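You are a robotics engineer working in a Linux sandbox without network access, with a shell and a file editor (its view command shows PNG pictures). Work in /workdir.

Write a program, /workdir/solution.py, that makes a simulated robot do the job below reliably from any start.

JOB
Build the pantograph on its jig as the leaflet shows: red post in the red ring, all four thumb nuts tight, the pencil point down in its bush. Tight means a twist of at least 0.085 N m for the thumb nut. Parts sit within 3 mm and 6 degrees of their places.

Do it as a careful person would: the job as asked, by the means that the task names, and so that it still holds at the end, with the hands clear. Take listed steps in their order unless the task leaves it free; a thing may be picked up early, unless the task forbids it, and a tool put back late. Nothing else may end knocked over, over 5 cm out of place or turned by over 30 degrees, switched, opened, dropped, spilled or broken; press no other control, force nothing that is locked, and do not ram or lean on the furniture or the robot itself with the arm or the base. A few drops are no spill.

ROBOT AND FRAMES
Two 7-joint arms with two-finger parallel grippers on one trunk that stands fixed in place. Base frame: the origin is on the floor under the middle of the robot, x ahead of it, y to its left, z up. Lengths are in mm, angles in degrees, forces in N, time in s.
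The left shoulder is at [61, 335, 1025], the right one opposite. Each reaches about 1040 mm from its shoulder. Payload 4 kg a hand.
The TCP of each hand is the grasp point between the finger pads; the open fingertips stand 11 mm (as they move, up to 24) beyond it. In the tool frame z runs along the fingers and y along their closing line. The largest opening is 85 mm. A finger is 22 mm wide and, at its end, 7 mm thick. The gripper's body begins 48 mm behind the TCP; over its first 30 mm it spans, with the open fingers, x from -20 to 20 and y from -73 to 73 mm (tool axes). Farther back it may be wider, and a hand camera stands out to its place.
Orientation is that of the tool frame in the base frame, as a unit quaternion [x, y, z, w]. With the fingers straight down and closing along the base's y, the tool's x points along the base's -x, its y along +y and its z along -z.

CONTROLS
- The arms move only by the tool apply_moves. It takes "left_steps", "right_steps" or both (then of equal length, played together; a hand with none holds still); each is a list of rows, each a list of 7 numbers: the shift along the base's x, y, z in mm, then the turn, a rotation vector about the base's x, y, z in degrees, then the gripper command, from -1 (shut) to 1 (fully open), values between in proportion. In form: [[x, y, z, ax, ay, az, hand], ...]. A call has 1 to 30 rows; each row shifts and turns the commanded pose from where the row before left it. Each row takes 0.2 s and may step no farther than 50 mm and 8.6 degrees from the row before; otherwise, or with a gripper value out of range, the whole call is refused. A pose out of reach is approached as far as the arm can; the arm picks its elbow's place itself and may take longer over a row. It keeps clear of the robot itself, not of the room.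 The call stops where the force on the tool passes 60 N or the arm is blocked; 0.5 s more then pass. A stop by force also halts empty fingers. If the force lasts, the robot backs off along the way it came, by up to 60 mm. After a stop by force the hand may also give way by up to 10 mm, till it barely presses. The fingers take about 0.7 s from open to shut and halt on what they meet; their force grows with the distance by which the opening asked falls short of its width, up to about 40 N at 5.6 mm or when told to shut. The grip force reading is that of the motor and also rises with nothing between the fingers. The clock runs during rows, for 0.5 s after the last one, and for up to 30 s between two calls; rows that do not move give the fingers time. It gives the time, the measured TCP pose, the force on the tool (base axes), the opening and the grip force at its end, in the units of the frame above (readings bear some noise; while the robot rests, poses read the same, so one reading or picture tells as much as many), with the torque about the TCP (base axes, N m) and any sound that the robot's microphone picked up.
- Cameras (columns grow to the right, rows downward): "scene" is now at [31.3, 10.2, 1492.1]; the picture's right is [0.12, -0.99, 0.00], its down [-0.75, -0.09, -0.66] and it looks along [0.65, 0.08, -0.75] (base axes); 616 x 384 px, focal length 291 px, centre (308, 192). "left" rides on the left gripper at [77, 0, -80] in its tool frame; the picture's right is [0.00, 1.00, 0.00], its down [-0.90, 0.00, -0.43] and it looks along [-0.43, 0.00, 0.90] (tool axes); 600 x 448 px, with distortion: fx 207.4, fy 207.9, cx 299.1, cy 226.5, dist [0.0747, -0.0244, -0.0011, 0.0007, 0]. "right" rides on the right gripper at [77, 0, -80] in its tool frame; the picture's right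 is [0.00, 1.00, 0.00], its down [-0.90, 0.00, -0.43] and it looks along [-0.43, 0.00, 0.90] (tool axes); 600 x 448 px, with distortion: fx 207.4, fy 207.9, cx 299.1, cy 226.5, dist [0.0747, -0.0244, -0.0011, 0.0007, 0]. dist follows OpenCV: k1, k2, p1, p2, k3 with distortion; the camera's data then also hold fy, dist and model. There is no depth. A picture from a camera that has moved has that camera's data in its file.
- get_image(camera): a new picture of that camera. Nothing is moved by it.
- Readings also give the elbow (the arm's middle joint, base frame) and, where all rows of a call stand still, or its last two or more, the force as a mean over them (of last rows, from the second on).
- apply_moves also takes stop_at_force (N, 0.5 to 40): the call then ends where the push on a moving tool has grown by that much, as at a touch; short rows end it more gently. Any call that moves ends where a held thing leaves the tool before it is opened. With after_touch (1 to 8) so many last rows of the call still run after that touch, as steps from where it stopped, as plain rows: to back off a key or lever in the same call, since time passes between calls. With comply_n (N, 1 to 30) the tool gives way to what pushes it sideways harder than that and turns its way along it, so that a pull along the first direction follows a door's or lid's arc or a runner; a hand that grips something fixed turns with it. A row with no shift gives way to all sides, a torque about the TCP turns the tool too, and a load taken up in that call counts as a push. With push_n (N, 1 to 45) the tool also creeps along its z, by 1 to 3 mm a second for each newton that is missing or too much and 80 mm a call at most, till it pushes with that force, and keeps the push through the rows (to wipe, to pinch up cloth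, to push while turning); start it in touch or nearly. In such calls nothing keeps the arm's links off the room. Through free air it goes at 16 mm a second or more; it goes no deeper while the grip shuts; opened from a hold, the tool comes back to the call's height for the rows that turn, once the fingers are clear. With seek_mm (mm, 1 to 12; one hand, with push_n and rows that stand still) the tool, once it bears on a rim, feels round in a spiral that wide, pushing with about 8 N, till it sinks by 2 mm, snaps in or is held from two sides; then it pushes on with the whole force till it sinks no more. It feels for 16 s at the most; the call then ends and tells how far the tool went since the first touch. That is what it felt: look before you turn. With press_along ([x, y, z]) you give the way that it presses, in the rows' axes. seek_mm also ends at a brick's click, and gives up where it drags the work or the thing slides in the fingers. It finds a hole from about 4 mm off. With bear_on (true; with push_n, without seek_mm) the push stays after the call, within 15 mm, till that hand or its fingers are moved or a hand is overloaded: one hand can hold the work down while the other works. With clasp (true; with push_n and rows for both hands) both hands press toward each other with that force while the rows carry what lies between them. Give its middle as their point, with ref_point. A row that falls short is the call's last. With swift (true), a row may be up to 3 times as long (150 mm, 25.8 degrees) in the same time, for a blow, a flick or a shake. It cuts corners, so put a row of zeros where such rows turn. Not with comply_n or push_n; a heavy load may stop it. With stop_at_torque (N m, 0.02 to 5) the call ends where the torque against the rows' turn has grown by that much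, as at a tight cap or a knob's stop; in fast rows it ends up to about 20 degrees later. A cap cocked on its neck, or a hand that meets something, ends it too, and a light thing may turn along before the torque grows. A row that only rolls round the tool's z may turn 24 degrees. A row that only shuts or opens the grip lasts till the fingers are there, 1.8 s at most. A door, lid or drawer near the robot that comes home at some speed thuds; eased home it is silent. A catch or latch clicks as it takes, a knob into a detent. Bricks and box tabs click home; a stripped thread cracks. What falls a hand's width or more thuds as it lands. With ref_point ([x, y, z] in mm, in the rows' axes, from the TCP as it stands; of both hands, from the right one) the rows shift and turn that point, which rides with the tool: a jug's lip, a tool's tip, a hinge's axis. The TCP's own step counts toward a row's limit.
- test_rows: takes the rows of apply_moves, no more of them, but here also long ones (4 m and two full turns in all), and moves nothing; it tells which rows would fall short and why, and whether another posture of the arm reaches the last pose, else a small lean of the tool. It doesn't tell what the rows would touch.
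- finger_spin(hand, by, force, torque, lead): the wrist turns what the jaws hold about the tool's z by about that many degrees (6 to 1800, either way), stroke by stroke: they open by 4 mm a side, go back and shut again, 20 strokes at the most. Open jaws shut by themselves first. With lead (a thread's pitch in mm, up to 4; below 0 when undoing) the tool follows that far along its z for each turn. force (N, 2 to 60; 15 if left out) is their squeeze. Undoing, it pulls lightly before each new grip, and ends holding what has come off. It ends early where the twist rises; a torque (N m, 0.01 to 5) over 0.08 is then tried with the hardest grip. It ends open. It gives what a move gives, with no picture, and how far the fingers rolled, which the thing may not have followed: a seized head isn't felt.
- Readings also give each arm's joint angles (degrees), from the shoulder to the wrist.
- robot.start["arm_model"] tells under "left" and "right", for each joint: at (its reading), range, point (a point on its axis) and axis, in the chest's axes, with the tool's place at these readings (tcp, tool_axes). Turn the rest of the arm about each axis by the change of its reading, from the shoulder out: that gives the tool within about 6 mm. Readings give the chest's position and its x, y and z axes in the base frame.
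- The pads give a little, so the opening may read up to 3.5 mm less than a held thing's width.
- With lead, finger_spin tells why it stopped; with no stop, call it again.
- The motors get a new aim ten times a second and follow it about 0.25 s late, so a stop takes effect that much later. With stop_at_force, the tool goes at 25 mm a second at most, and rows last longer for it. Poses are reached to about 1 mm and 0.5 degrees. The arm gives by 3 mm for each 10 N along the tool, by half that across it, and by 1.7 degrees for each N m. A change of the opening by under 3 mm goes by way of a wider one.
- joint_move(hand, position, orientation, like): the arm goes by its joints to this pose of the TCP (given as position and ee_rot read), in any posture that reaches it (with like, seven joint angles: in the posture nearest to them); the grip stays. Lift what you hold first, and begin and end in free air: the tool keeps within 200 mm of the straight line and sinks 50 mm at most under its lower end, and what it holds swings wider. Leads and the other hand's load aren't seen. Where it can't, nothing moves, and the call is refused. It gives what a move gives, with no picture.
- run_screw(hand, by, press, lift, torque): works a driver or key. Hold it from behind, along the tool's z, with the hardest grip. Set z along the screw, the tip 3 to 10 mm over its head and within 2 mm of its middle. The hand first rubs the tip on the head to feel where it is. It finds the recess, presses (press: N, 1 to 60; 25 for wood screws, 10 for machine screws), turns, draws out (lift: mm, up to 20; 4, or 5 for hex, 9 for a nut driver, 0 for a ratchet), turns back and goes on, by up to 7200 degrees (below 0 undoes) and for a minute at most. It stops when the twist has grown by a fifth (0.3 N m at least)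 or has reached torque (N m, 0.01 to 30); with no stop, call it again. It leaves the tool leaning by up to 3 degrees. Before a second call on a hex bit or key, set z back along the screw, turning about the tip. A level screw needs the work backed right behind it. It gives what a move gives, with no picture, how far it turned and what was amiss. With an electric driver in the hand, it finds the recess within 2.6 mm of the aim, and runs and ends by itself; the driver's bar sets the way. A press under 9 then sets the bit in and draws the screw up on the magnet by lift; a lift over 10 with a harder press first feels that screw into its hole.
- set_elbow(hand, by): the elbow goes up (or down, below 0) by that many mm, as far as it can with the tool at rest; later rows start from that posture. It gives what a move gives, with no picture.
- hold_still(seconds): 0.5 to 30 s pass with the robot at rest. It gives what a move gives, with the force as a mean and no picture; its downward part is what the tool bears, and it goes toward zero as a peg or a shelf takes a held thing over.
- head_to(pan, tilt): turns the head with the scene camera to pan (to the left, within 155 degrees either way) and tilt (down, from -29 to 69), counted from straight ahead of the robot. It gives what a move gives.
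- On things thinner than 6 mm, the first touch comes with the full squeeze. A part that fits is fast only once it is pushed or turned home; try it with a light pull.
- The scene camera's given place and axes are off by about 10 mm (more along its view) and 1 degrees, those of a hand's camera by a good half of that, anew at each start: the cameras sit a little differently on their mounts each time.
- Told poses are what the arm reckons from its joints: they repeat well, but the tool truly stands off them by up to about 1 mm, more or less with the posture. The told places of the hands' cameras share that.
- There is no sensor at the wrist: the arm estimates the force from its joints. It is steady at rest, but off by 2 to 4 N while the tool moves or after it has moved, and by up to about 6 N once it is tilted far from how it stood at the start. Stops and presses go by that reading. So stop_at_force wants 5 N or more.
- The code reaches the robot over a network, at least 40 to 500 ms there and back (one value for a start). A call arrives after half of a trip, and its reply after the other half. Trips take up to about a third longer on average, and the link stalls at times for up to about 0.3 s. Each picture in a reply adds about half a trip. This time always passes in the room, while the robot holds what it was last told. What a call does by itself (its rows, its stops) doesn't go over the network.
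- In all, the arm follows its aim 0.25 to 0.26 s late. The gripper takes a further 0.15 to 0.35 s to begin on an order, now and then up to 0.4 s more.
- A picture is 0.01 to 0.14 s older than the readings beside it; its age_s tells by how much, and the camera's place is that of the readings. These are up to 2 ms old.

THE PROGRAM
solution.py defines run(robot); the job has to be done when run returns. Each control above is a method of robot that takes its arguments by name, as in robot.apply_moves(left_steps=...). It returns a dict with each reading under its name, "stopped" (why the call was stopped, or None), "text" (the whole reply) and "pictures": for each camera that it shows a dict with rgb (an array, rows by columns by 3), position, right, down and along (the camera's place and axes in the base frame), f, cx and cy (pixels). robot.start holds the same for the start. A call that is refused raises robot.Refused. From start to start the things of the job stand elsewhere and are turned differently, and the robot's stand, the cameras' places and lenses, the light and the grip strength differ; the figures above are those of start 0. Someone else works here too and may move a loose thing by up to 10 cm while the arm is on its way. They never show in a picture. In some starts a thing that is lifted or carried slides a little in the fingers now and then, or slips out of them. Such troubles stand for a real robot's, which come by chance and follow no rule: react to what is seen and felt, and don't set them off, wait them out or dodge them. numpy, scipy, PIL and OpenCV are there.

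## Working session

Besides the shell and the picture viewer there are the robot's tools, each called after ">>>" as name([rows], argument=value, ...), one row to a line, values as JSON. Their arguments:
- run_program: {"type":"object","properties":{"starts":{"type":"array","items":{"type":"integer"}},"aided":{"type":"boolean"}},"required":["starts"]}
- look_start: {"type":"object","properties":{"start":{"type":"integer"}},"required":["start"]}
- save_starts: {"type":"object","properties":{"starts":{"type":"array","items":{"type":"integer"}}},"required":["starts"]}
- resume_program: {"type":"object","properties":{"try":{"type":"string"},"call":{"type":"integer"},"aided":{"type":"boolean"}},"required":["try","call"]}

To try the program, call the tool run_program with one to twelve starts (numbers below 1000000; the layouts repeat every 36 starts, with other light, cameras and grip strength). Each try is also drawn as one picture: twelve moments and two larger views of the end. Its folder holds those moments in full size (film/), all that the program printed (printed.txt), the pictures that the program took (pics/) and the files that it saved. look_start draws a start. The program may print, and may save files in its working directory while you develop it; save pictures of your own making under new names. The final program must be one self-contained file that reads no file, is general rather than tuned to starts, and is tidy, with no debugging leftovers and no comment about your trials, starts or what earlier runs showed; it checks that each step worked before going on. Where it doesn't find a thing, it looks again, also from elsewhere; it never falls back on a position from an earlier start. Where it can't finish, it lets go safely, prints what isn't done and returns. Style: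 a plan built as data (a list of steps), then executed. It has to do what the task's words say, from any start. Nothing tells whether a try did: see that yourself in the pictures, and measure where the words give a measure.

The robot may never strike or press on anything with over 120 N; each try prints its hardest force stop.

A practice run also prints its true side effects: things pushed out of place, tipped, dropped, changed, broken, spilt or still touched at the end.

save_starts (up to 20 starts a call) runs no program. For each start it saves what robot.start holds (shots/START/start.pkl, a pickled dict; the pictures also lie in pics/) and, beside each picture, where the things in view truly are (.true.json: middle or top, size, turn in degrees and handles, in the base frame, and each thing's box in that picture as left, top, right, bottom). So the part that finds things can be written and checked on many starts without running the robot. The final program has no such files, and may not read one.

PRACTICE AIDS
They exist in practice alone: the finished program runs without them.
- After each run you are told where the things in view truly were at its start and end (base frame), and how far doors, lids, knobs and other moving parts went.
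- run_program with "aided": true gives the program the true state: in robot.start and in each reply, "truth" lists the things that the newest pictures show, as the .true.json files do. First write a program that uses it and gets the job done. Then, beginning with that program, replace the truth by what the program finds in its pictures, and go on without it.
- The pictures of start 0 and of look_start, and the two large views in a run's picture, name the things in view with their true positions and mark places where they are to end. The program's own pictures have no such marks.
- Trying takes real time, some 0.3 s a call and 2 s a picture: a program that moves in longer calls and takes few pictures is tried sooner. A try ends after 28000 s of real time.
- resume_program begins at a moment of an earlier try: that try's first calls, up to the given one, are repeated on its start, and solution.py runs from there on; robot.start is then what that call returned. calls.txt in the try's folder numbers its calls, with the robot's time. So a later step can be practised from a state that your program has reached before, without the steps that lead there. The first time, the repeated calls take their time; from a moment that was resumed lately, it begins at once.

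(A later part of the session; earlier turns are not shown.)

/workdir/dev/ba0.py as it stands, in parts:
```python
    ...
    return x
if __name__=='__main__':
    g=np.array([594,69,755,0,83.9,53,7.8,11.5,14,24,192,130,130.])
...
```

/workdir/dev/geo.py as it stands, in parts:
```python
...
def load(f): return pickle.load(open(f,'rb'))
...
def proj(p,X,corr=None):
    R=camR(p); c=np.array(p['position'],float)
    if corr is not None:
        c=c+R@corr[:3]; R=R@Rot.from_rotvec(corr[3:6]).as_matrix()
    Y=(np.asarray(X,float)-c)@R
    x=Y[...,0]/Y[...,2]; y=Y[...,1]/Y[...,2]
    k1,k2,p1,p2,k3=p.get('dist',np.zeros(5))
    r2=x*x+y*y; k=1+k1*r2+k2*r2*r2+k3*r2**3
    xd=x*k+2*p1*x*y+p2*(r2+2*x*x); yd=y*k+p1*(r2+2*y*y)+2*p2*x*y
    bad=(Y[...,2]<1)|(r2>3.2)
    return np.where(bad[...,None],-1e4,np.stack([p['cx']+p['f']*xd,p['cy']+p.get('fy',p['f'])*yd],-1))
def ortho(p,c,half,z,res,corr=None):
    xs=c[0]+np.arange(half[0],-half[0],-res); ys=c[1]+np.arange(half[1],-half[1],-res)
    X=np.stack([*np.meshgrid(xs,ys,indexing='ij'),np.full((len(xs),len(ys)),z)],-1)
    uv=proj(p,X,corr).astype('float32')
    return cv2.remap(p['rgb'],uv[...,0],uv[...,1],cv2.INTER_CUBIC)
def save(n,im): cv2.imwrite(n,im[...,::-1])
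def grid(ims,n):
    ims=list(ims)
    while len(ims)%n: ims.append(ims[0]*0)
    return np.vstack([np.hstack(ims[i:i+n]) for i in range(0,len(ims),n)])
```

View /workdir/m.png

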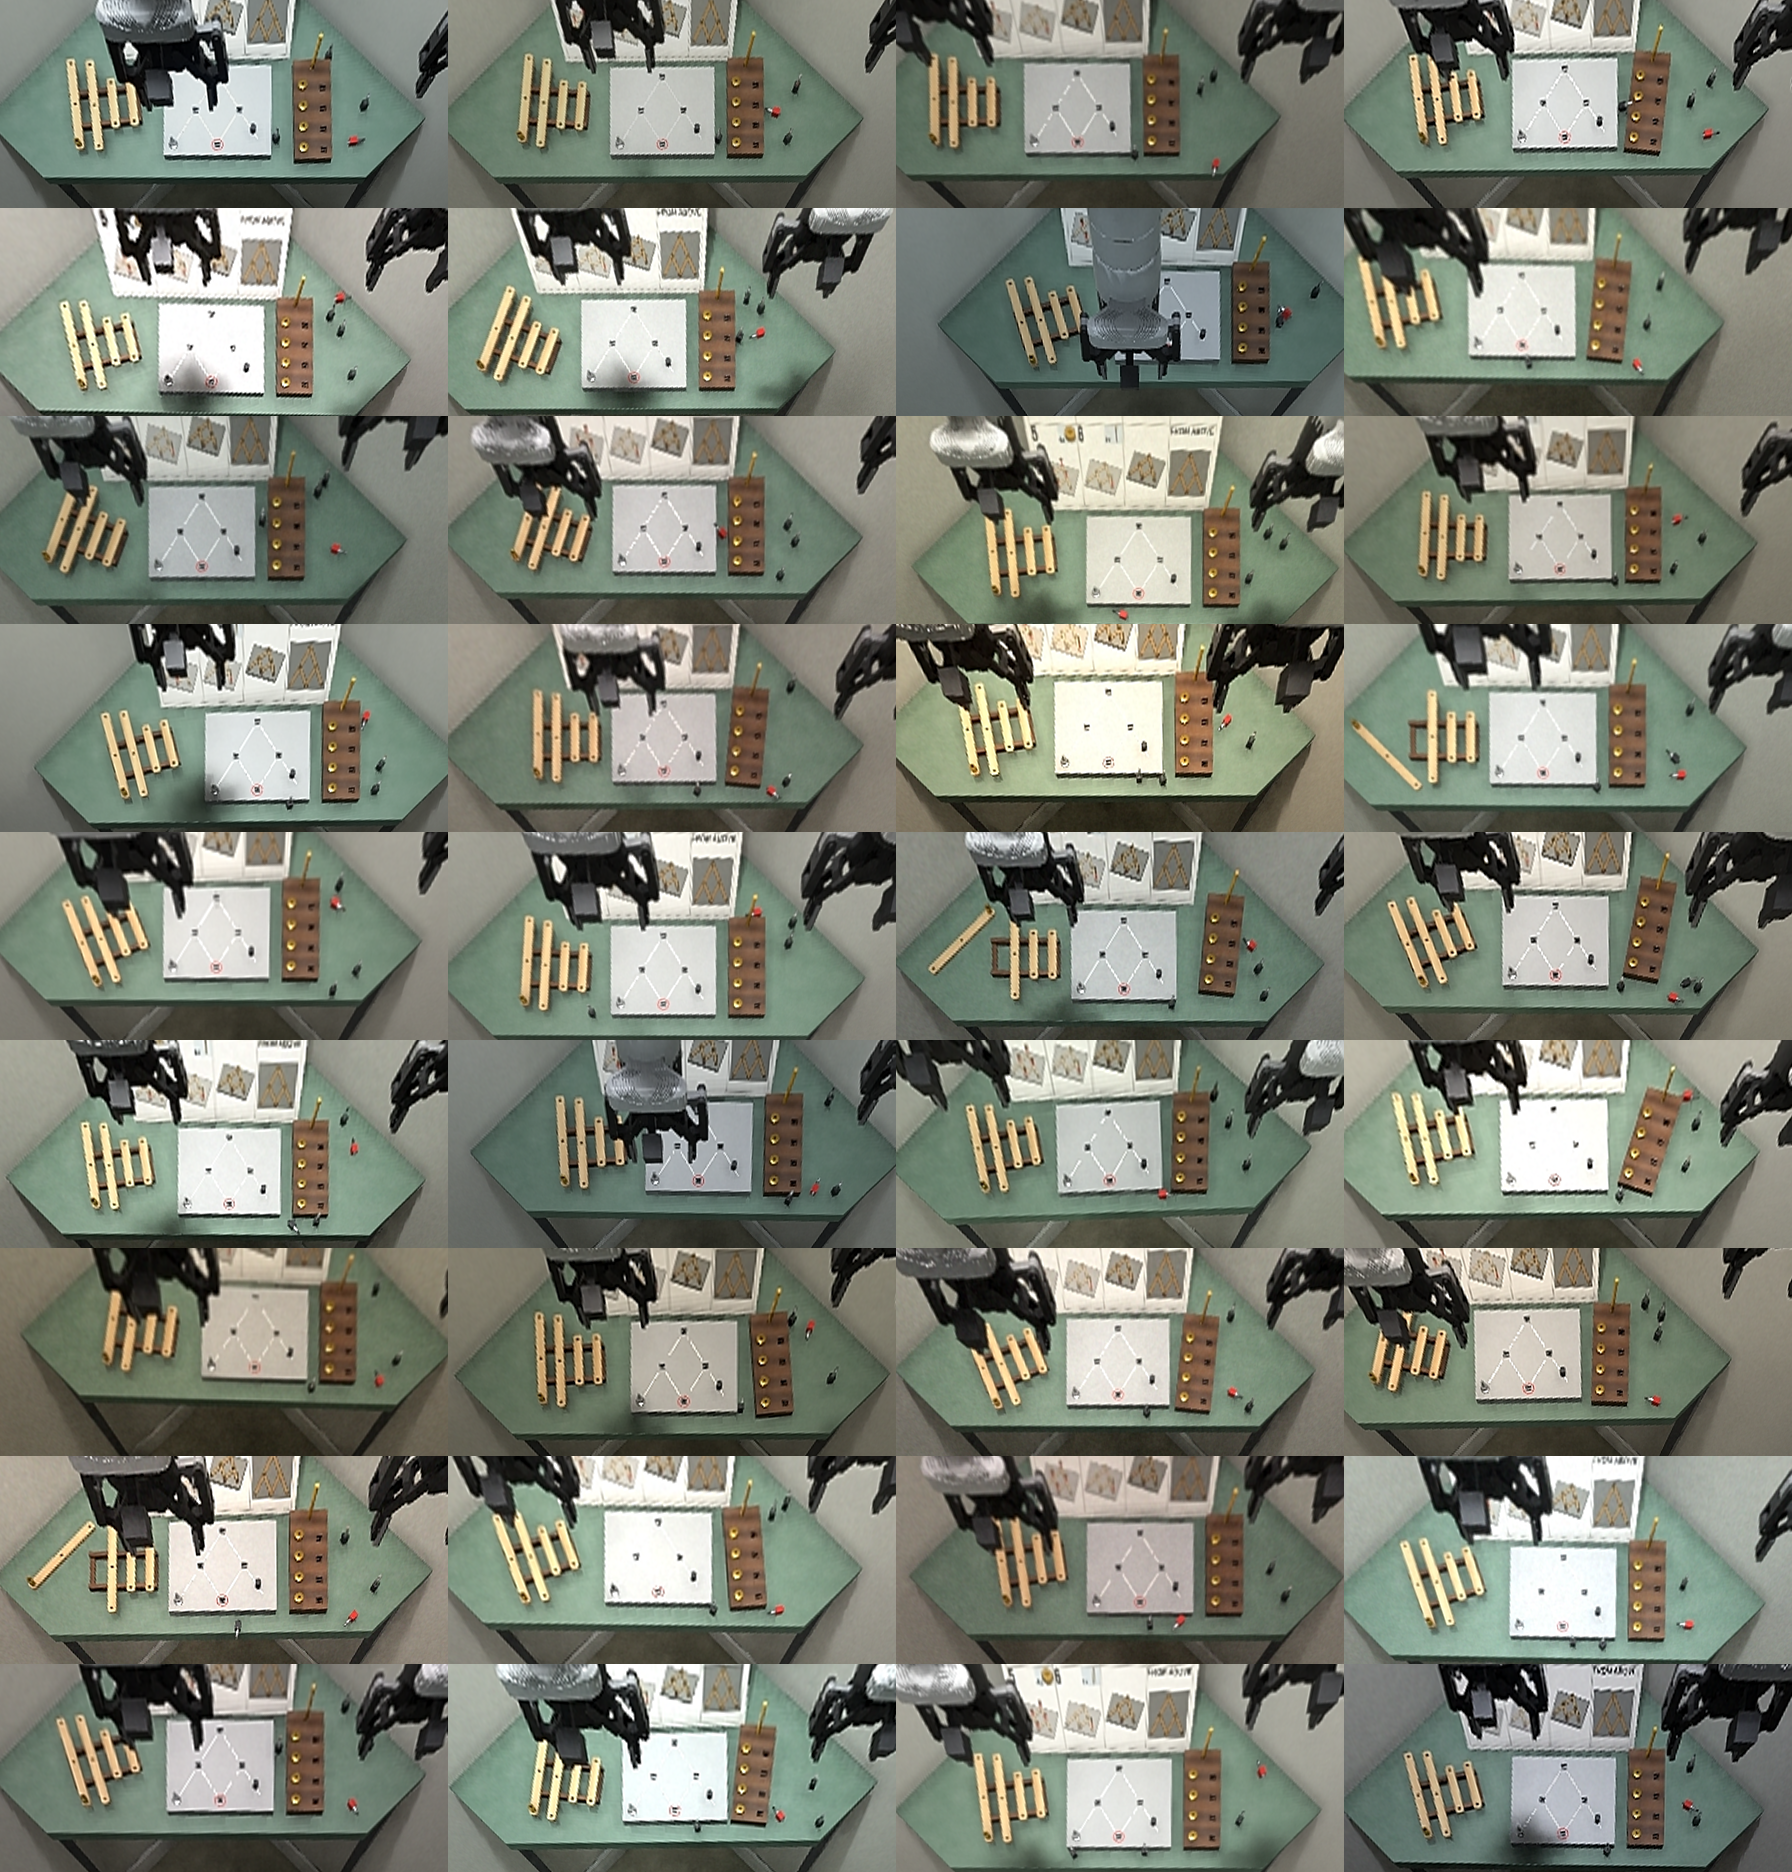

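```bash
cd /workdir; cat > dev/t2.py <<'E'
import sys;sys.path.insert(0,'dev')
from geo import *
cl=np.load('dev/l1.npy')[13:19]; cr=np.load('dev/r1.npy')[13:19]
def plane(f,o,u,v,ext,corr,res=0.1):
    p=load(f); p['cx']-=.5;p['cy']-=.5
    a=np.arange(ext[0],ext[1],res); b=np.arange(ext[3],ext[2],-res)
    X=np.array(o)+a[None,:,None]*np.array(u)+b[:,None,None]*np.array(v)
    uv=proj(p,X,corr).astype('float32'); im=cv2.remap(p['rgb'],uv[...,0],uv[...,1],cv2.INTER_CUBIC)
    im=(255*(im/255.)**.7).astype('uint8')
    for t in range(int(ext[0]),int(ext[1])):
        x=int((t-ext[0])/res); cv2.line(im,(x,0),(x,14 if t%5==0 else 6),(255,255,0),1)
        if t%5==0:
            cv2.putText(im,str(t),(x-8,28),0,.4,(255,255,0))
            for s in range(int(ext[2]),int(ext[3])):
                if s%5==0: cv2.circle(im,(x,int((ext[3]-s)/res)),1,(255,0,255),-1)
    for t in range(int(ext[2]),int(ext[3])):
        y=int((ext[3]-t)/res); cv2.line(im,(0,y),(14 if t%5==0 else 6,y),(255,255,0),1)
        if t%5==0: cv2.putText(im,str(t),(16,y+4),0,.4,(255,255,0))
    return im
def side(f,o,corr,ext=(-20,20,-5,55)):
    p=load(f); d=np.array(o)-p['position']; d[2]=0; d/=np.linalg.norm(d)
    return plane(f,o,[d[1],-d[0],0],[0,0,1],ext,corr)
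if __name__=='__main__':
  a=np.radians(-170+90); u=np.array([np.cos(a),np.sin(a),0]); v=np.cross(u,[0,0,1])
  R='runs/005_start0/'
  ims=[plane(R+'red1.pkl',[617,-266,742],v,u,(-20,20,-30,30),cr),side(R+'blk1.pkl',[697,-283,735],cr),side(R+'jig3.pkl',[600,177,753],cl),side(R+'nut2.pkl',[585,-135,755],cr),
  plane(R+'bars1.pkl',[598.7,403.8,769],[0,-1,0],[1,0,0],(-20,20,-30,30),cl),plane(R+'bars1.pkl',[596.7,357.8,755],[0,-1,0],[1,0,0],(-20,20,-30,30),cl),plane(R+'nut1.pkl',[585,-135,767],[0,-1,0],[1,0,0],(-20,20,-30,30),cr),side('runs/006_start0/left11.pkl',[628,-17.5,753],cl)]
  save('m.png',grid(ims,4))
E
python3 dev/t2.py
```

```text
(no output)
```

View /workdir/m.png

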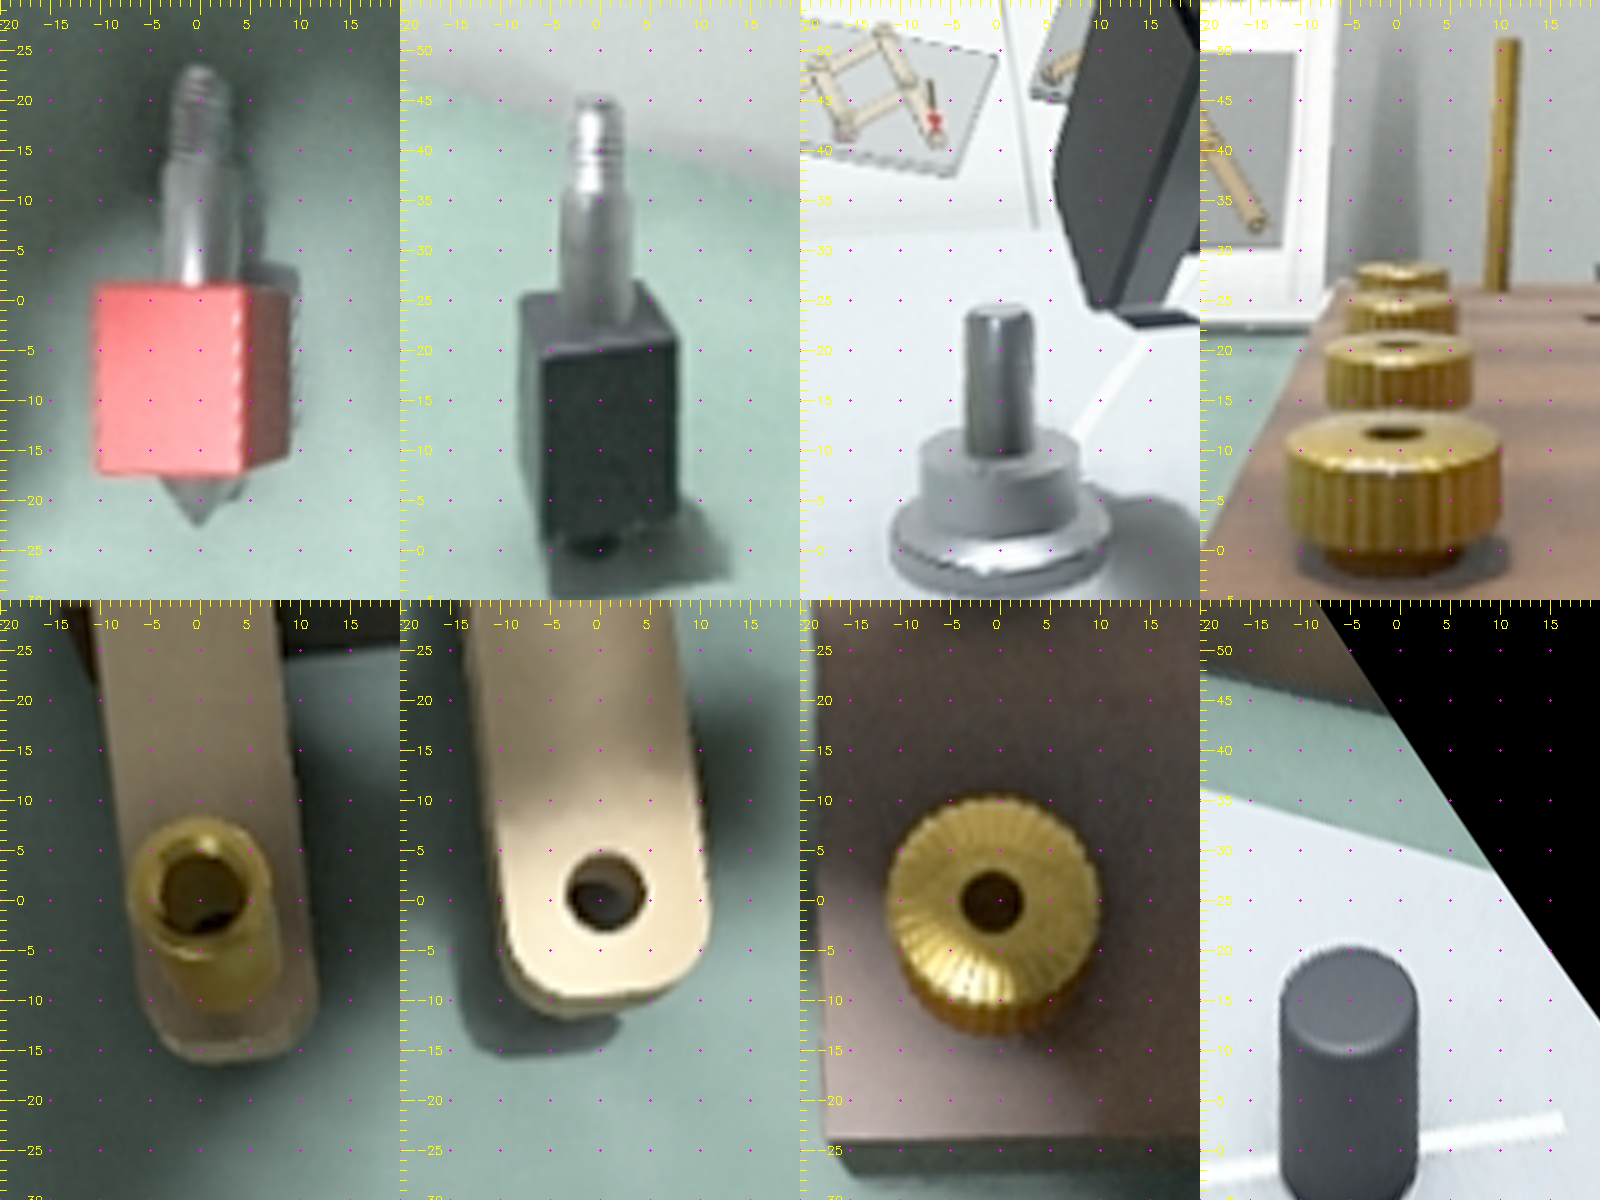

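```bash
cd /workdir; cat > dev/base.py <<'E'
import numpy as np, cv2, pickle
from scipy.spatial.transform import Rotation as Rot
np.set_printoptions(precision=2,suppress=True,linewidth=200)
DOWN = Rot.from_quat([0,1,0,0])
LOG=open('log.txt','w')
def print(*a):
    LOG.write(' '.join(map(str,a))+'\n'); LOG.flush()
def ori(yaw=0,pitch=0,roll=0):
    return Rot.from_euler('z',yaw,degrees=True)*Rot.from_euler('y',-pitch,degrees=True)*Rot.from_euler('x',roll,degrees=True)*DOWN
class R:
    def __init__(s,robot):
        s.r=robot; s.last=robot.start; s.n=0
        s.grip={h:(1 if s.last[h+'_gripper_force']<3 else -1) for h in('left','right')}
        s.cmd={h:s.pose(h) for h in('left','right')}
    def pose(s,h): return np.array(s.last[h+'_position']),Rot.from_quat(s.last[h+'_ee_rot'])
    def show(s,h,tag=''):
        L=s.last
        e=(Rot.from_quat(L[h+'_ee_rot'])*DOWN.inv()).as_euler('ZYX',degrees=True)
        tz=np.dot(L[h+'_torque'],Rot.from_quat(L[h+'_ee_rot']).apply([0,0,1]))
        extra=[l for l in L['text'].split('\n') if not l.startswith(('time_s','left_','right_','chest','head','left j','right j'))]
        print(tag,h[0],'t',L['time_s'],L[h+'_position'],'%.1f %.1f %.1f'%tuple(e),'F',L[h+'_contact_force'],'Tz %.2f'%tz,'w',L[h+'_gripper_width'],L[h+'_gripper_force'],*extra)
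    def rows(s,h,rows,tag='',quiet=False,**kw):
        rows=[[float(x) for x in r] for r in rows]
        while rows:
            s.last=s.r.apply_moves(**{h+'_steps':rows[:30]},**kw)
            p,q=s.cmd[h]
            for r in rows[:30]: p=p+r[:3]; q=Rot.from_rotvec(r[3:6],degrees=True)*q
            s.cmd[h]=p,q; rows=rows[30:]
            if s.last['stopped'] or 'push_n' in kw or 'comply_n' in kw or np.linalg.norm(p-s.pose(h)[0])>5: s.cmd[h]=s.pose(h)
        if not quiet: s.show(h,tag)
        return s.last
    def go(s,h,p=None,q=None,g=None,step=40,quiet=False,**kw):
        p0,q0=s.cmd[h]
        p=p0 if p is None else np.array(p,float); q=q0 if q is None else q
        if g is not None: s.grip[h]=g
        rv=(q*q0.inv()).as_rotvec(degrees=True); d=p-p0
        n=int(max(1,np.ceil(np.linalg.norm(d)/step),np.ceil(np.linalg.norm(rv)/8)))
        return s.rows(h,[[*d/n,*rv/n,s.grip[h]]]*n,str(np.round(p,1)),quiet,**kw)
    def rel(s,h,d=(0,0,0),a=(0,0,0),g=None,n=1,quiet=False,**kw):
        if g is not None: s.grip[h]=g
        return s.rows(h,[[*[x/n for x in d],*[x/n for x in a],s.grip[h]]]*n,'rel %s %s'%(d,a),quiet,**kw)
    def call(s,h,f,**kw):
        s.last=getattr(s.r,f)(**kw); s.show(h,f)
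        if f!='hold_still': s.cmd[h]=s.pose(h)
        return s.last
    def pic(s,c,name):
        r=s.r.get_image(camera=c); p=r['pictures'][c]
        p['reading']={k:v for k,v in s.last.items() if k not in('pictures',)}
        p['truth']=r.get('truth')
        pickle.dump(p,open(name+'.pkl','wb'))
        return r
    def truth(s,c,word):
        for t in s.r.get_image(camera=c)['truth']:
            if word in t['name']: print('   ',t['name'],t['centre'],t['yaw'],t['tilt'],t['foot_top_z'])
def W(w): return w/42.5-1
E
cat dev/base.py > solution.py; cat >> solution.py <<'E'
def run(robot):
    r=R(robot); h='left'
    r.go(h,[640,100,830])
    for w in (85,50,30,21,14,0):
        r.go(h,[640,100,785],g=W(w),quiet=True); r.rel(h,quiet=True)
        r.rel(h,(0,0,-24),n=24,stop_at_force=6); r.call(h,'hold_still',seconds=0.5)
    r.go(h,[640,100,830],g=1)
    rng=np.random.default_rng(0)
    for mode in ('plain','wait','slowz','dither','dither2','iter'):
        E=[]
        for i in range(6):
            p=np.array([650,100,800])+rng.uniform(-40,40,3)*[1,1,.2]
            if mode=='slowz':
                r.go(h,p+[0,0,15],quiet=True); r.go(h,p,step=2,quiet=True)
            else: r.go(h,p,quiet=True)
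            if mode=='wait': r.rel(h,n=5,quiet=True)
            if mode.startswith('dither'):
                pts=[np.array([np.cos(k*2.4),np.sin(k*2.4),np.cos(k*3.14)])*a for k,a in enumerate(np.linspace(2,0,10))] if mode=='dither' else [np.array([np.cos(k*1.05),np.sin(k*1.05),0])*a for k,a in enumerate(np.linspace(2,0,18))]
                r.rows(h,[[*d,0,0,0,1] for d in np.diff([np.zeros(3)]+pts,axis=0)],quiet=True)
            if mode=='iter':
                o=[]
                for k in range(4):
                    e=p-r.pose(h)[0]; o.append(e); r.rel(h,tuple(e),n=2,quiet=True)
                print('   ',*o)
            E.append(r.pose(h)[0]-p)
        print(mode,*E)
    r.go(h,[480,420,1000])
    h='right'
    r.go(h,[697,-283,830],ori(15),g=W(35))
    r.go(h,[697,-283,774.5],step=10); r.rel(h,n=2)
    r.pic(h,'a0')
    r.rel(h,g=-1); r.pic(h,'a1')
    r.go(h,[697,-283,850]); r.truth(h,'black')
    r.go(h,[684.8,18,850],ori(0))
    r.go(h,[684.8,18,795],step=10); r.rel(h,n=2); r.pic(h,'a2')
    r.rel(h,(0,0,-8),n=8,stop_at_force=6)
    r.rel(h,n=2,push_n=12,seek_mm=3); r.pic(h,'a3'); r.truth(h,'black')
    r.rel(h,g=W(30)); r.go(h,[684.8,18,820]); r.pic(h,'a4'); r.truth(h,'black')
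E
```

```text
(no output)
```

>>> run_program(starts=[0], aided=true)

```text
start 0: the program ran to its end; ended at 208 s after 131 calls; force stops 0; side effects: none; picture: runs/007_start0/film.png
truly, at the start (base frame, mm): black post middle [697.0, -283.0, 758.0], turned -75.0 degrees; black post middle [814.0, -196.0, 758.0], turned -178.0 degrees; black post middle [618.0, -70.0, 758.0], turned -61.0 degrees; red tracer post middle [617.0, -266.0, 742.0], turned -170.0 degrees; plain long bar middle [696.0, 370.0, 752.0], turned -173.0 degrees; short bar middle [701.0, 324.0, 752.0], turned -173.0 degrees; short bar middle [706.0, 278.0, 752.0], turned -173.0 degrees; long bar with bush middle [698.0, 416.0, 759.0], turned -173.0 degrees; short yellow pencil middle [784.0, -158.0, 782.0], turned -89.0 degrees; thumb nut middle [585.0, -135.0, 761.0], turned -89.0 degrees; thumb nut middle [635.0, -134.0, 761.0], turned -89.0 degrees; thumb nut middle [685.0, -133.0, 761.0], turned -89.0 degrees; thumb nut middle [735.0, -132.0, 761.0], turned -89.0 degrees; fittings board middle [685.0, -158.0, 748.0], turned -89.0 degrees
truly, at the end (base frame, mm): black post middle [685.0, 19.0, 762.0], turned -90.0 degrees; black post middle [814.0, -196.0, 758.0], turned -178.0 degrees; black post middle [618.0, -70.0, 758.0], turned -61.0 degrees; red tracer post middle [617.0, -266.0, 742.0], turned -170.0 degrees; plain long bar middle [696.0, 370.0, 752.0], turned -173.0 degrees; short bar middle [701.0, 324.0, 752.0], turned -173.0 degrees; short bar middle [706.0, 278.0, 752.0], turned -173.0 degrees; long bar with bush middle [698.0, 416.0, 759.0], turned -173.0 degrees; short yellow pencil middle [784.0, -158.0, 782.0], turned -89.0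 degrees; thumb nut middle [585.0, -135.0, 761.0], turned -89.0 degrees; thumb nut middle [635.0, -134.0, 761.0], turned -89.0 degrees; thumb nut middle [685.0, -133.0, 761.0], turned -89.0 degrees; thumb nut middle [735.0, -132.0, 761.0], turned -89.0 degrees; fittings board middle [685.0, -158.0, 748.0], turned -89.0 degrees; leaflet middle [919.0, 106.0, 868.0], turned -90.0 degrees; bar rest middle [698.0, 347.0, 742.0], turned -83.0 degrees
```

```bash
cd /workdir; cat $(ls -d runs/* | tail -1)/log.txt
```

```text
[640. 100. 830.] l t 2.2 [640.4, 99.4, 830.7] 0.0 0.1 0.0 F [1.0, -1.7, 0.2] Tz -0.10 w 85.1 0.2
rel (0, 0, -24) (0, 0, 0) l t 9.8 [640.3, 99.6, 763.6] 0.0 0.0 0.0 F [0.0, 2.1, 4.5] Tz -0.30 w 85.1 0.2
hold_still l t 11.1 [640.3, 99.6, 763.6] 0.0 0.0 0.0 F [-0.1, 2.1, 4.4] Tz -0.31 w 85.1 0.5
rel (0, 0, -24) (0, 0, 0) l t 17.5 [640.4, 99.5, 773.8] 0.0 0.0 0.0 F [1.0, 0.1, -0.2] Tz -0.25 w 50.5 0.6 stopped in row 17 (left hand): the force on the tool changed by as much as was asked; the commanded pose now lies on the row's line, as far along as the tool got
hold_still l t 18.8 [640.5, 99.5, 773.8] 0.0 0.0 0.0 F [1.2, 0.3, -0.5] Tz -0.26 w 50.5 0.2
rel (0, 0, -24) (0, 0, 0) l t 24.6 [640.2, 99.9, 776.4] 0.0 0.0 0.0 F [1.1, 0.5, 0.0] Tz -0.20 w 30.4 0.2 stopped in row 14 (left hand): the force on the tool changed by as much as was asked; the commanded pose now lies on the row's line, as far along as the tool got
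hold_still l t 25.8 [640.3, 99.8, 776.4] 0.0 0.0 0.0 F [1.2, 0.2, -0.4] Tz -0.22 w 30.4 0.0
rel (0, 0, -24) (0, 0, 0) l t 31.7 [639.8, 100.4, 777.1] 0.0 0.0 0.0 F [0.5, 1.1, 0.2] Tz -0.20 w 21.1 0.1 stopped in row 13 (left hand): the force on the tool changed by as much as was asked; the commanded pose now lies on the row's line, as far along as the tool got
hold_still l t 32.9 [640.0, 100.4, 777.1] 0.0 0.0 0.0 F [1.0, 1.0, -0.3] Tz -0.15 w 21.1 0.0
rel (0, 0, -24) (0, 0, 0) l t 38.6 [640.1, 100.3, 777.2] 0.0 0.0 0.0 F [1.5, 0.1, 0.4] Tz -0.18 w 14.5 0.6 stopped in row 13 (left hand): the force on the tool changed by as much as was asked; the commanded pose now lies on the row's line, as far along as the tool got
hold_still l t 39.8 [640.2, 100.2, 777.3] 0.0 0.0 0.0 F [1.5, -0.1, -0.5] Tz -0.21 w 14.5 0.2
rel (0, 0, -24) (0, 0, 0) l t 45.4 [639.9, 99.3, 776.9] 0.0 0.0 0.0 F [-0.5, 1.7, 0.6] Tz -0.18 w 0.0 30.2 stopped in row 13 (left hand): the force on the tool changed by as much as was asked; the commanded pose now lies on the row's line, as far along as the tool got
hold_still l t 46.6 [640.1, 99.2, 776.9] 0.0 0.0 0.0 F [-0.4, 1.3, -0.3] Tz -0.15 w 0.0 29.9
[640. 100. 830.] l t 48.2 [639.9, 100.7, 829.7] 0.0 -0.2 -0.1 F [1.4, 1.3, -0.6] Tz -0.07 w 85.1 0.1
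plain [-0.66  0.22 -0.36] [-0.02  0.24  0.6 ] [-0.23  0.24 -0.1 ] [-0.31  0.73  0.06] [-0.19  0.51 -0.37] [-1.15  0.45 -0.96]
wait [-0.08  0.39  0.05] [ 0.26  0.15 -0.06] [-0.63  0.11 -0.26] [-0.37  0.16 -0.61] [-0.08  0.39 -0.16] [-0.32  0.07 -0.26]
slowz [-0.57  0.04 -0.34] [ 0.08 -0.02 -0.75] [-0.24  0.27 -0.87] [ 0.18  0.13 -1.37] [-0.22  0.19 -1.69] [-0.05  0.38 -1.94]
dither [ 0.41 -0.32 -1.61] [-0.01 -0.05 -1.33] [ 0.14 -0.28 -1.25] [-0.13 -0.2  -1.65] [ 0.14 -0.47 -2.04] [-0.14 -0.93 -1.63]
dither2 [ 0.07 -0.57 -1.6 ] [ 0.58 -0.62 -1.52] [ 0.78 -0.6  -1.22] [-0.19 -0.74 -1.67] [ 0.73 -0.36 -1.58] [ 0.14 -0.69 -1.66]
    [-0.61  2.13  1.44] [-0.11 -1.67  0.24] [0.69 0.13 0.34] [0.09 0.13 0.44]
    [0.09 0.2  2.52] [-0.01  0.6  -0.98] [0.09 0.2  0.22] [-0.11 -0.8   0.32]
    [0.2  0.61 1.74] [-0.8   0.21 -0.56] [ 0.4  -0.09  0.24] [ 0.5  -0.19  0.14]
    [0.29 0.5  1.82] [-0.21  0.5   0.02] [-0.31 -0.7  -0.28] [0.69 0.8  0.72]
    [0.15 0.58 1.56] [-0.05  0.58 -0.24] [ 0.15 -0.62 -0.14] [ 0.05  0.78 -0.24]
    [0.41 0.72 1.7 ] [-0.49  0.32  0.1 ] [-0.49 -0.78 -0.8 ] [0.11 0.52 0.2 ]
iter [0.21 0.07 0.96] [ 0.01 -0.5   0.08] [ 0.7   0.39 -0.14] [0.11 0.9  0.58] [ 0.35  1.02 -0.96] [-0.01  0.68 -0.7 ]
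[ 480.  420. 1000.] l t 184.0 [479.8, 418.5, 998.4] 0.0 -0.1 -0.1 F [0.9, 0.8, -1.4] Tz -0.04 w 85.1 0.1
[ 697. -283.  830.] r t 186.2 [696.3, -282.8, 829.6] 15.1 0.3 -0.2 F [1.0, 1.5, 0.1] Tz 0.14 w 35.6 0.1
[ 697.  -283.   774.5] r t 188.1 [696.9, -283.3, 773.9] 15.1 0.0 -0.2 F [0.5, 0.2, -0.4] Tz -0.09 w 35.6 0.1
rel (0, 0, 0) (0, 0, 0) r t 189.2 [696.9, -283.1, 774.6] 15.1 -0.1 -0.2 F [0.5, 0.1, -0.4] Tz -0.06 w 35.6 0.0
rel (0, 0, 0) (0, 0, 0) r t 191.0 [696.9, -283.1, 774.5] 15.1 -0.1 -0.2 F [0.6, 0.3, -0.3] Tz -0.08 w 13.9 39.9
[ 697. -283.  850.] r t 192.5 [696.9, -283.4, 850.4] 15.1 -0.1 -0.2 F [1.2, -0.3, -1.5] Tz 0.09 w 13.9 39.4
    black post [697.0, -283.0, 834.0] -75.0 0 [811.0, 856.0]
    black post [618.0, -70.0, 758.0] -61.0 0 [735.0, 780.0]
[684.8  18.  850. ] r t 195.2 [684.8, 17.6, 850.9] 0.2 -0.2 -0.2 F [1.3, -0.2, -1.2] Tz 0.19 w 13.9 39.9
[684.8  18.  795. ] r t 197.1 [684.4, 17.6, 795.2] 0.2 -0.2 -0.1 F [-0.4, -0.1, -0.1] Tz -0.03 w 13.9 40.0
rel (0, 0, 0) (0, 0, 0) r t 198.4 [684.3, 17.7, 795.4] 0.3 -0.1 -0.0 F [-0.6, -0.3, -0.3] Tz -0.01 w 13.9 39.9
rel (0, 0, -8) (0, 0, 0) r t 201.2 [684.8, 17.6, 787.3] 0.3 -0.2 -0.0 F [-0.5, -0.1, -0.9] Tz -0.01 w 13.9 39.9
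rel (0, 0, 0) (0, 0, 0) r t 204.2 [684.8, 18.6, 778.5] -0.2 0.2 -0.2 F [-0.9, -1.0, -0.3] Tz 0.06 w 13.9 39.7 the right tool went since the first touch: [-0.1, 0.6, -7.1] stopped in row 2 (right hand): it sank and bears again, or is held from two sides; the commanded pose is now the measured one
    black post [685.0, 19.0, 762.0] -90.0 0 [739.0, 785.0]
    black post [814.0, -196.0, 758.0] -178.0 0 [735.0, 781.0]
    black post [618.0, -70.0, 758.0] -61.0 0 [735.0, 780.0]
rel (0, 0, 0) (0, 0, 0) r t 206.2 [684.7, 18.8, 778.5] -0.2 0.2 -0.2 F [-0.6, -0.7, -0.3] Tz 0.04 w 30.0 0.1
[684.8  18.  820. ] r t 207.3 [684.6, 18.7, 819.8] -0.2 0.2 -0.1 F [-0.3, -0.1, -0.5] Tz 0.08 w 29.7 0.1
    black post [685.0, 19.0, 762.0] -90.0 0 [739.0, 784.0]
    black post [814.0, -196.0, 758.0] -178.0 0 [735.0, 781.0]
    black post [618.0, -70.0, 758.0] -61.0 0 [735.0, 780.0]
```

```bash
cd /workdir; cat > dev/t3.py <<'E'
import sys;sys.path.insert(0,'dev')
from geo import *
cl=np.load('dev/l1.npy')[13:19]; cr=np.load('dev/r1.npy')[13:19]
d=load('shots/0/start.pkl')['pictures']
def O(p,c,half,z,res,corr,step):
    im=ortho(p,c,half,z,res,corr).copy()
    for x in range(-2000,2000,step):
        for y in range(-2000,2000,step):
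            i=int((c[0]+half[0]-x)/res);j=int((c[1]+half[1]-y)/res)
            cv2.circle(im,(j,i),1,(255,0,0),-1)
            if x%(2*step)==0 and y%(2*step)==0: cv2.putText(im,f'{x},{y}',(j+2,i-2),0,.3,(255,255,0))
    return im
a=O(d['left'],(700,100),(300,700),735,1.4,cl,100)
b=O(d['left'],(500,100),(600,1400),0,2.8,cl,200)
c=O(load('runs/004_start0/fit1.pkl'),(750,-230),(250,250),735,1,cr,50)
e=O(load('runs/004_start0/bars1.pkl'),(750,450),(250,250),735,1,cl,50)
save('m.png',np.vstack([a,b,np.hstack([e,c])]))
E
python3 dev/t3.py
```

```text
Traceback (most recent call last):
  File "/workdir/dev/t3.py", line 17, in <module>
    save('m.png',np.vstack([a,b,np.hstack([e,c])]))
                 ~~~~~~~~~^^^^^^^^^^^^^^^^^^^^^^^^
ValueError: all the input array dimensions except for the concatenation axis must match exactly, but along dimension 1, the array at index 0 has size 1001 and the array at index 2 has size 1000
```

View /workdir/m.png

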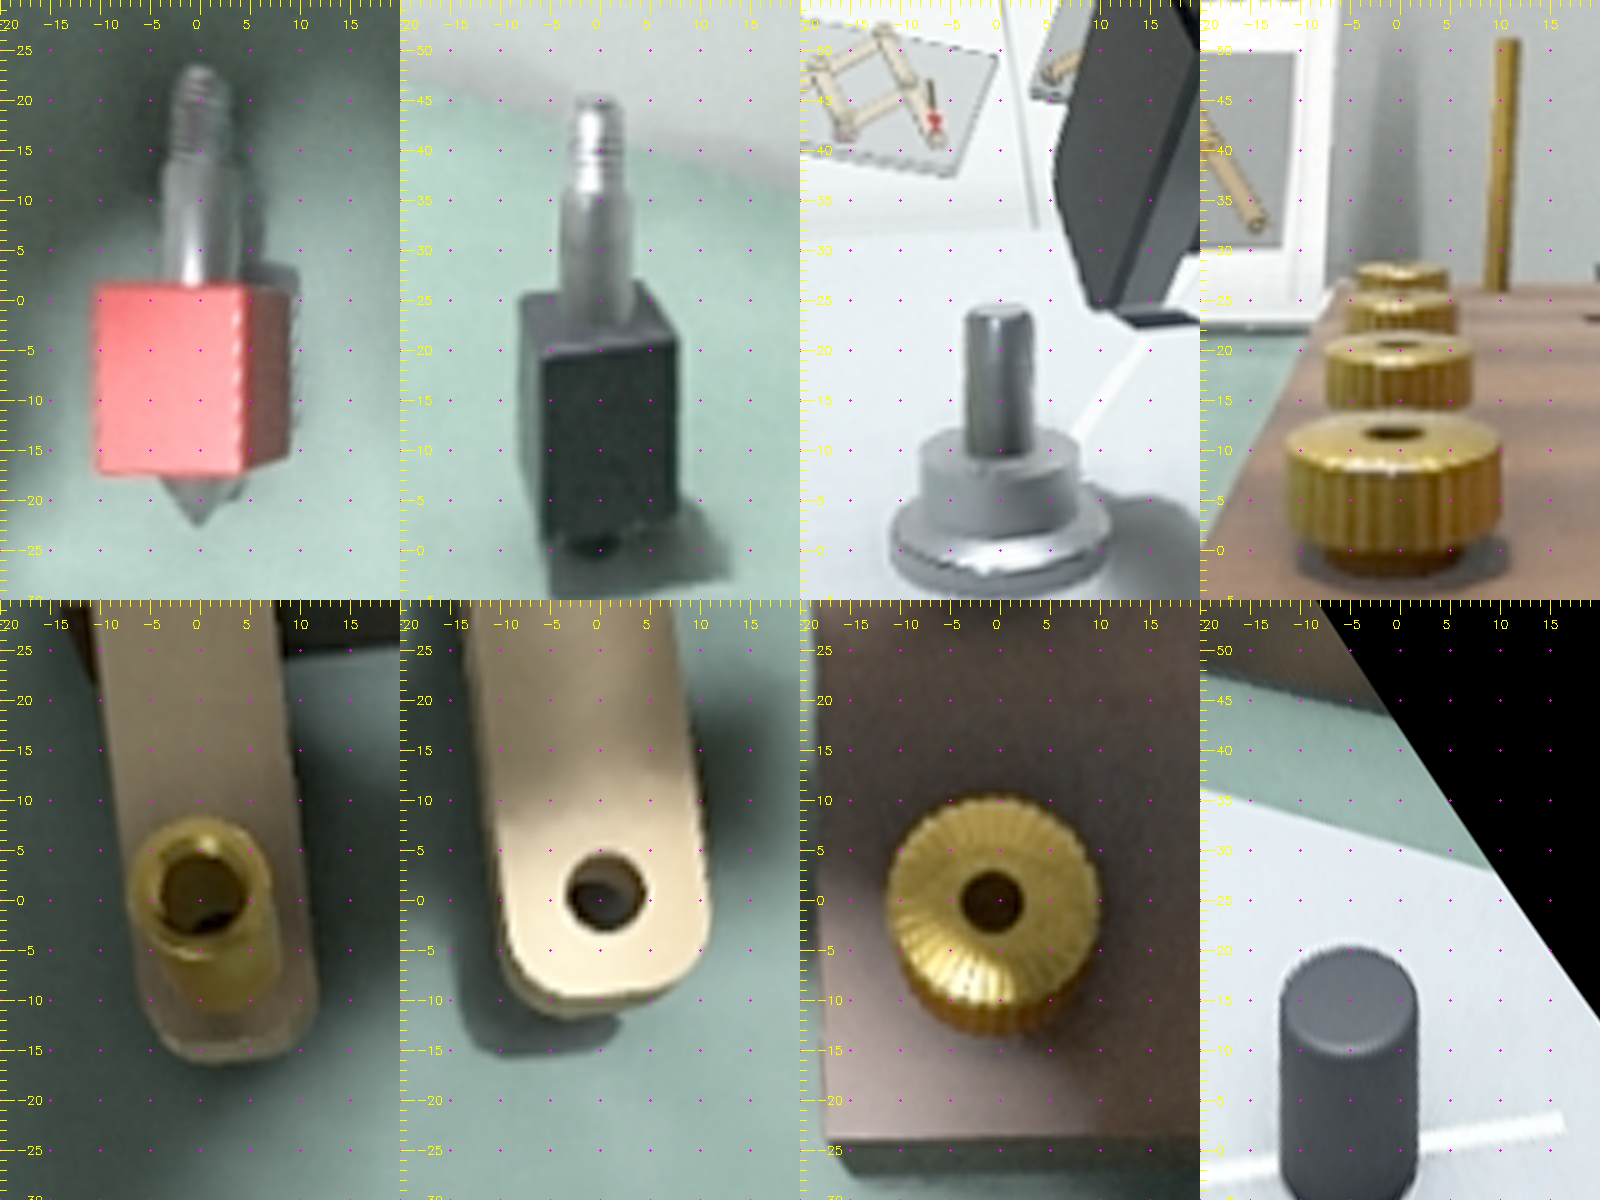

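```bash
cd /workdir; sed -i 's/np.vstack(\[a,b,/np.vstack([a[:,:1000],b[:,:1000],/' dev/t3.py; python3 dev/t3.py && echo ok
```

```text
ok
```

View /workdir/m.png

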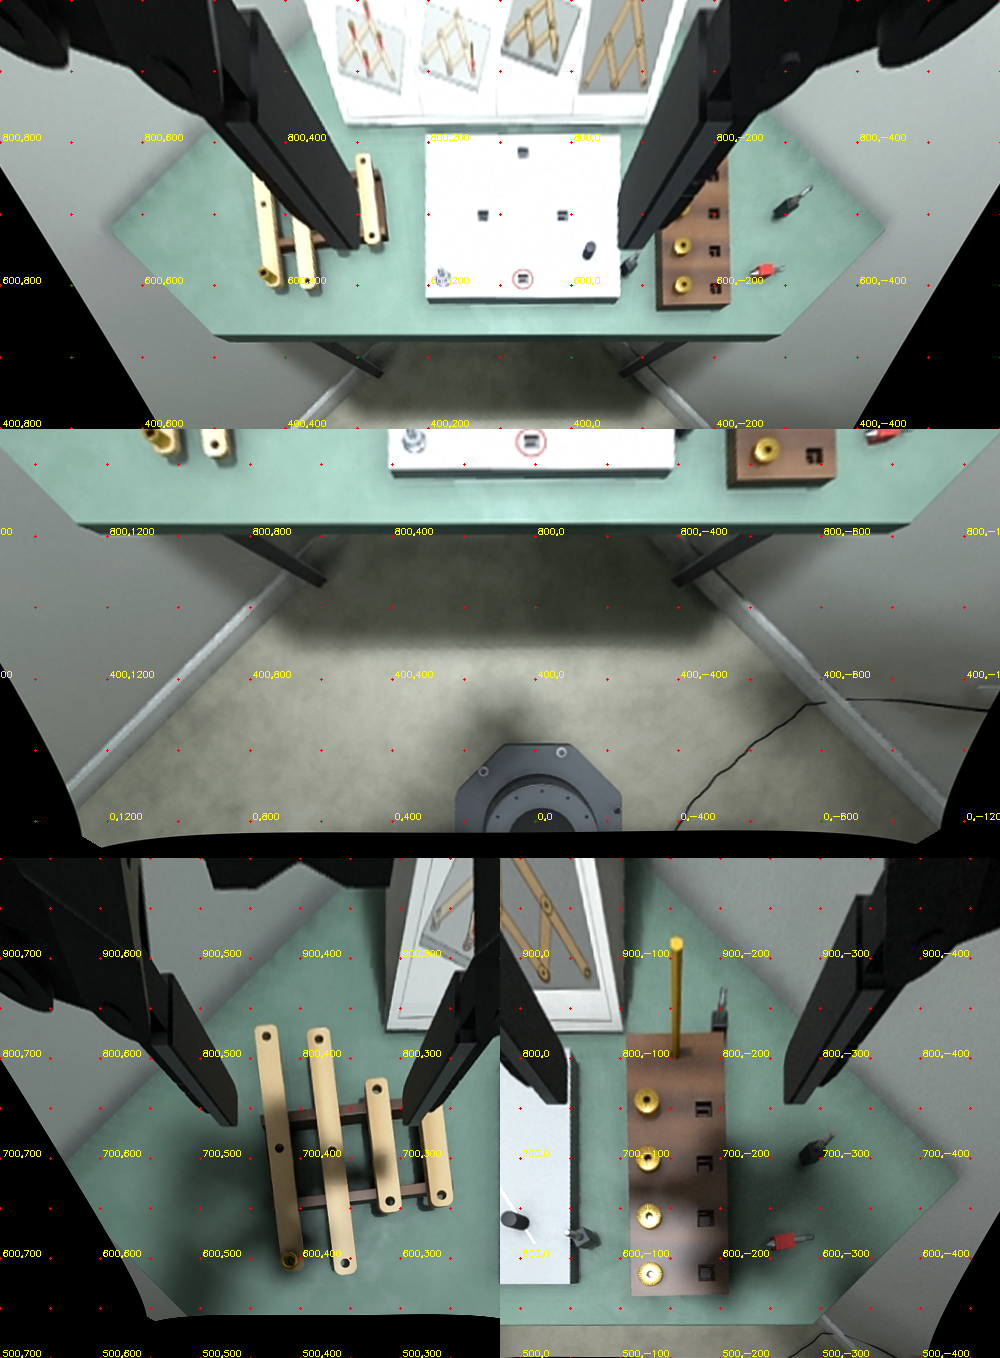

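```bash
cd /workdir; python3 - <<'E'
s=open('dev/base.py').read()
s=s.replace("        rows=[[float(x) for x in r] for r in rows]\n","""        rows=np.array(rows,float); rows[:,:6]=np.diff(np.round(np.cumsum(rows[:,:6],0),1),axis=0,prepend=0); rows=np.round(rows,3).tolist()\n""")
s+='''
Z=np.array([0,0,1.])
def tcp(point,q,x=0,depth=0,L=24.2):
    "TCP such that point lies at tool x and `depth` behind the fingertips"
    return np.array(point,float)-q.apply([x,0,L-depth])
def pick(r,h,p,q,w,back=40,up=60):
    r.go(h,p+Z*max(up,40)+[0,0,0],q,g=W(w),quiet=True); r.go(h,p+Z*15,quiet=True); r.go(h,p,step=5,quiet=True); r.rel(h,n=3)
    r.rel(h,g=-1); r.go(h,p+Z*up)
'''
open('dev/base.py','w').write(s)
E
cat dev/base.py > solution.py; cat >> solution.py <<'E'
RING=np.array([600,71.3,753]); A=RING+[169.6,0,0]; LP=RING+[84.8,53,0]; RP=RING+[84.8,-53,0]
def insert(r,h,p,q,name,hover=14,push=12):
    r.go(h,p+Z*60,q,quiet=True); r.go(h,p+Z*(hover+8),quiet=True); r.go(h,p+Z*hover,step=4,quiet=True); r.rel(h,n=3); r.pic(h,name)
    r.rel(h,n=2,push_n=push,seek_mm=3,press_along=[0,0,-1]); print('seated err',r.pose(h)[0]-p)
    r.rel(h,g=W(26)); r.go(h,r.cmd[h][0]+Z*60); r.truth(h,'post')
def run(robot):
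    r=R(robot)
    h='left'
    t=robot.test_rows(left_steps=[[320,-30,-250,0,0,0,1],[0,0,0,0,-20,0,1],[0,0,0,0,0,-80,1]]); print({k:v for k,v in t.items() if k!='pictures'})
    q=ori(29); pick(r,h,tcp([618,-70,735+24.5],q),q,24); r.truth(h,'black')
    q=ori(0); insert(r,h,tcp(LP+Z*(24.5-14),q),q,'b0')
    r.go(h,[480,420,1000],quiet=True)
    h='right'
    q=ori(15); pick(r,h,tcp([697,-283,735+15.5],q),q,30)
    q=ori(0); insert(r,h,tcp(RP+Z*(15.5-14),q),q,'b1')
    q=ori(-35,25); r.go(h,[680,-200,900],q,quiet=True); pick(r,h,tcp([814,-196,735+26.5],q,x=7),q,24,up=100); r.truth(h,'black')
    q=ori(-35-2,25); r.go(h,[760,-50,900],q,quiet=True);  insert(r,h,tcp(A+Z*(26.5-14),q,x=7),q,'b2')
    # red
    q=ori(-80); c=np.array([617,-266,742.]); u=np.array([np.cos(np.radians(-80)),np.sin(np.radians(-80)),0])
    r.go(h,[617,-200,880],q,quiet=True)
    pick(r,h,tcp(c-u*8-Z*5,q),q,30); r.truth(h,'red')
    S=RING+[10,-55,7]; q=ori(-180)
    r.go(h,tcp(S+Z*50,q),q,quiet=True); r.go(h,tcp(S-Z*4.5,q),step=10,quiet=True); r.rel(h,n=2); r.rel(h,g=W(30)); r.go(h,r.cmd[h][0]+Z*60); r.truth(h,'red')
    # S is s=14.75 ; stud towards -x
    q=ori(0,45); cornerA=S+[-(27-14.75),0,-6]
    r.go(h,[560,20,880],ori(-90,0),quiet=True); r.go(h,[560,20,880],ori(0,0),quiet=True)
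    pick(r,h,tcp(cornerA,q,x=11),q,30); r.pic(h,'b3'); r.truth(h,'red')
    r.go(h,r.cmd[h][0]+Z*30,q*Rot.from_euler('z',90,degrees=True),quiet=True)
    q=q*Rot.from_euler('z',179.9,degrees=True); r.go(h,None,q); r.pic('scene','b4')
    # corner A is now at s=27, 6 mm beyond the axis
    p=tcp(RING+[6,0,27-14],q,x=11)
    r.go(h,p+Z*40,quiet=True); r.go(h,p+Z*14,step=8,quiet=True); r.rel(h,n=3); r.pic(h,'b5')
    r.rel(h,n=2,push_n=8,seek_mm=3,press_along=[0,0,-1]); print('seated err',r.pose(h)[0]-p); r.truth(h,'red')
    r.rel(h,g=W(26)); r.go(h,r.cmd[h][0]+Z*60); r.truth(h,'post')
    r.go(h,[560,-200,950],ori(-90),quiet=True);r.go(h,[480,-300,1000],ori(0))
E
```

```text
(no output)
```

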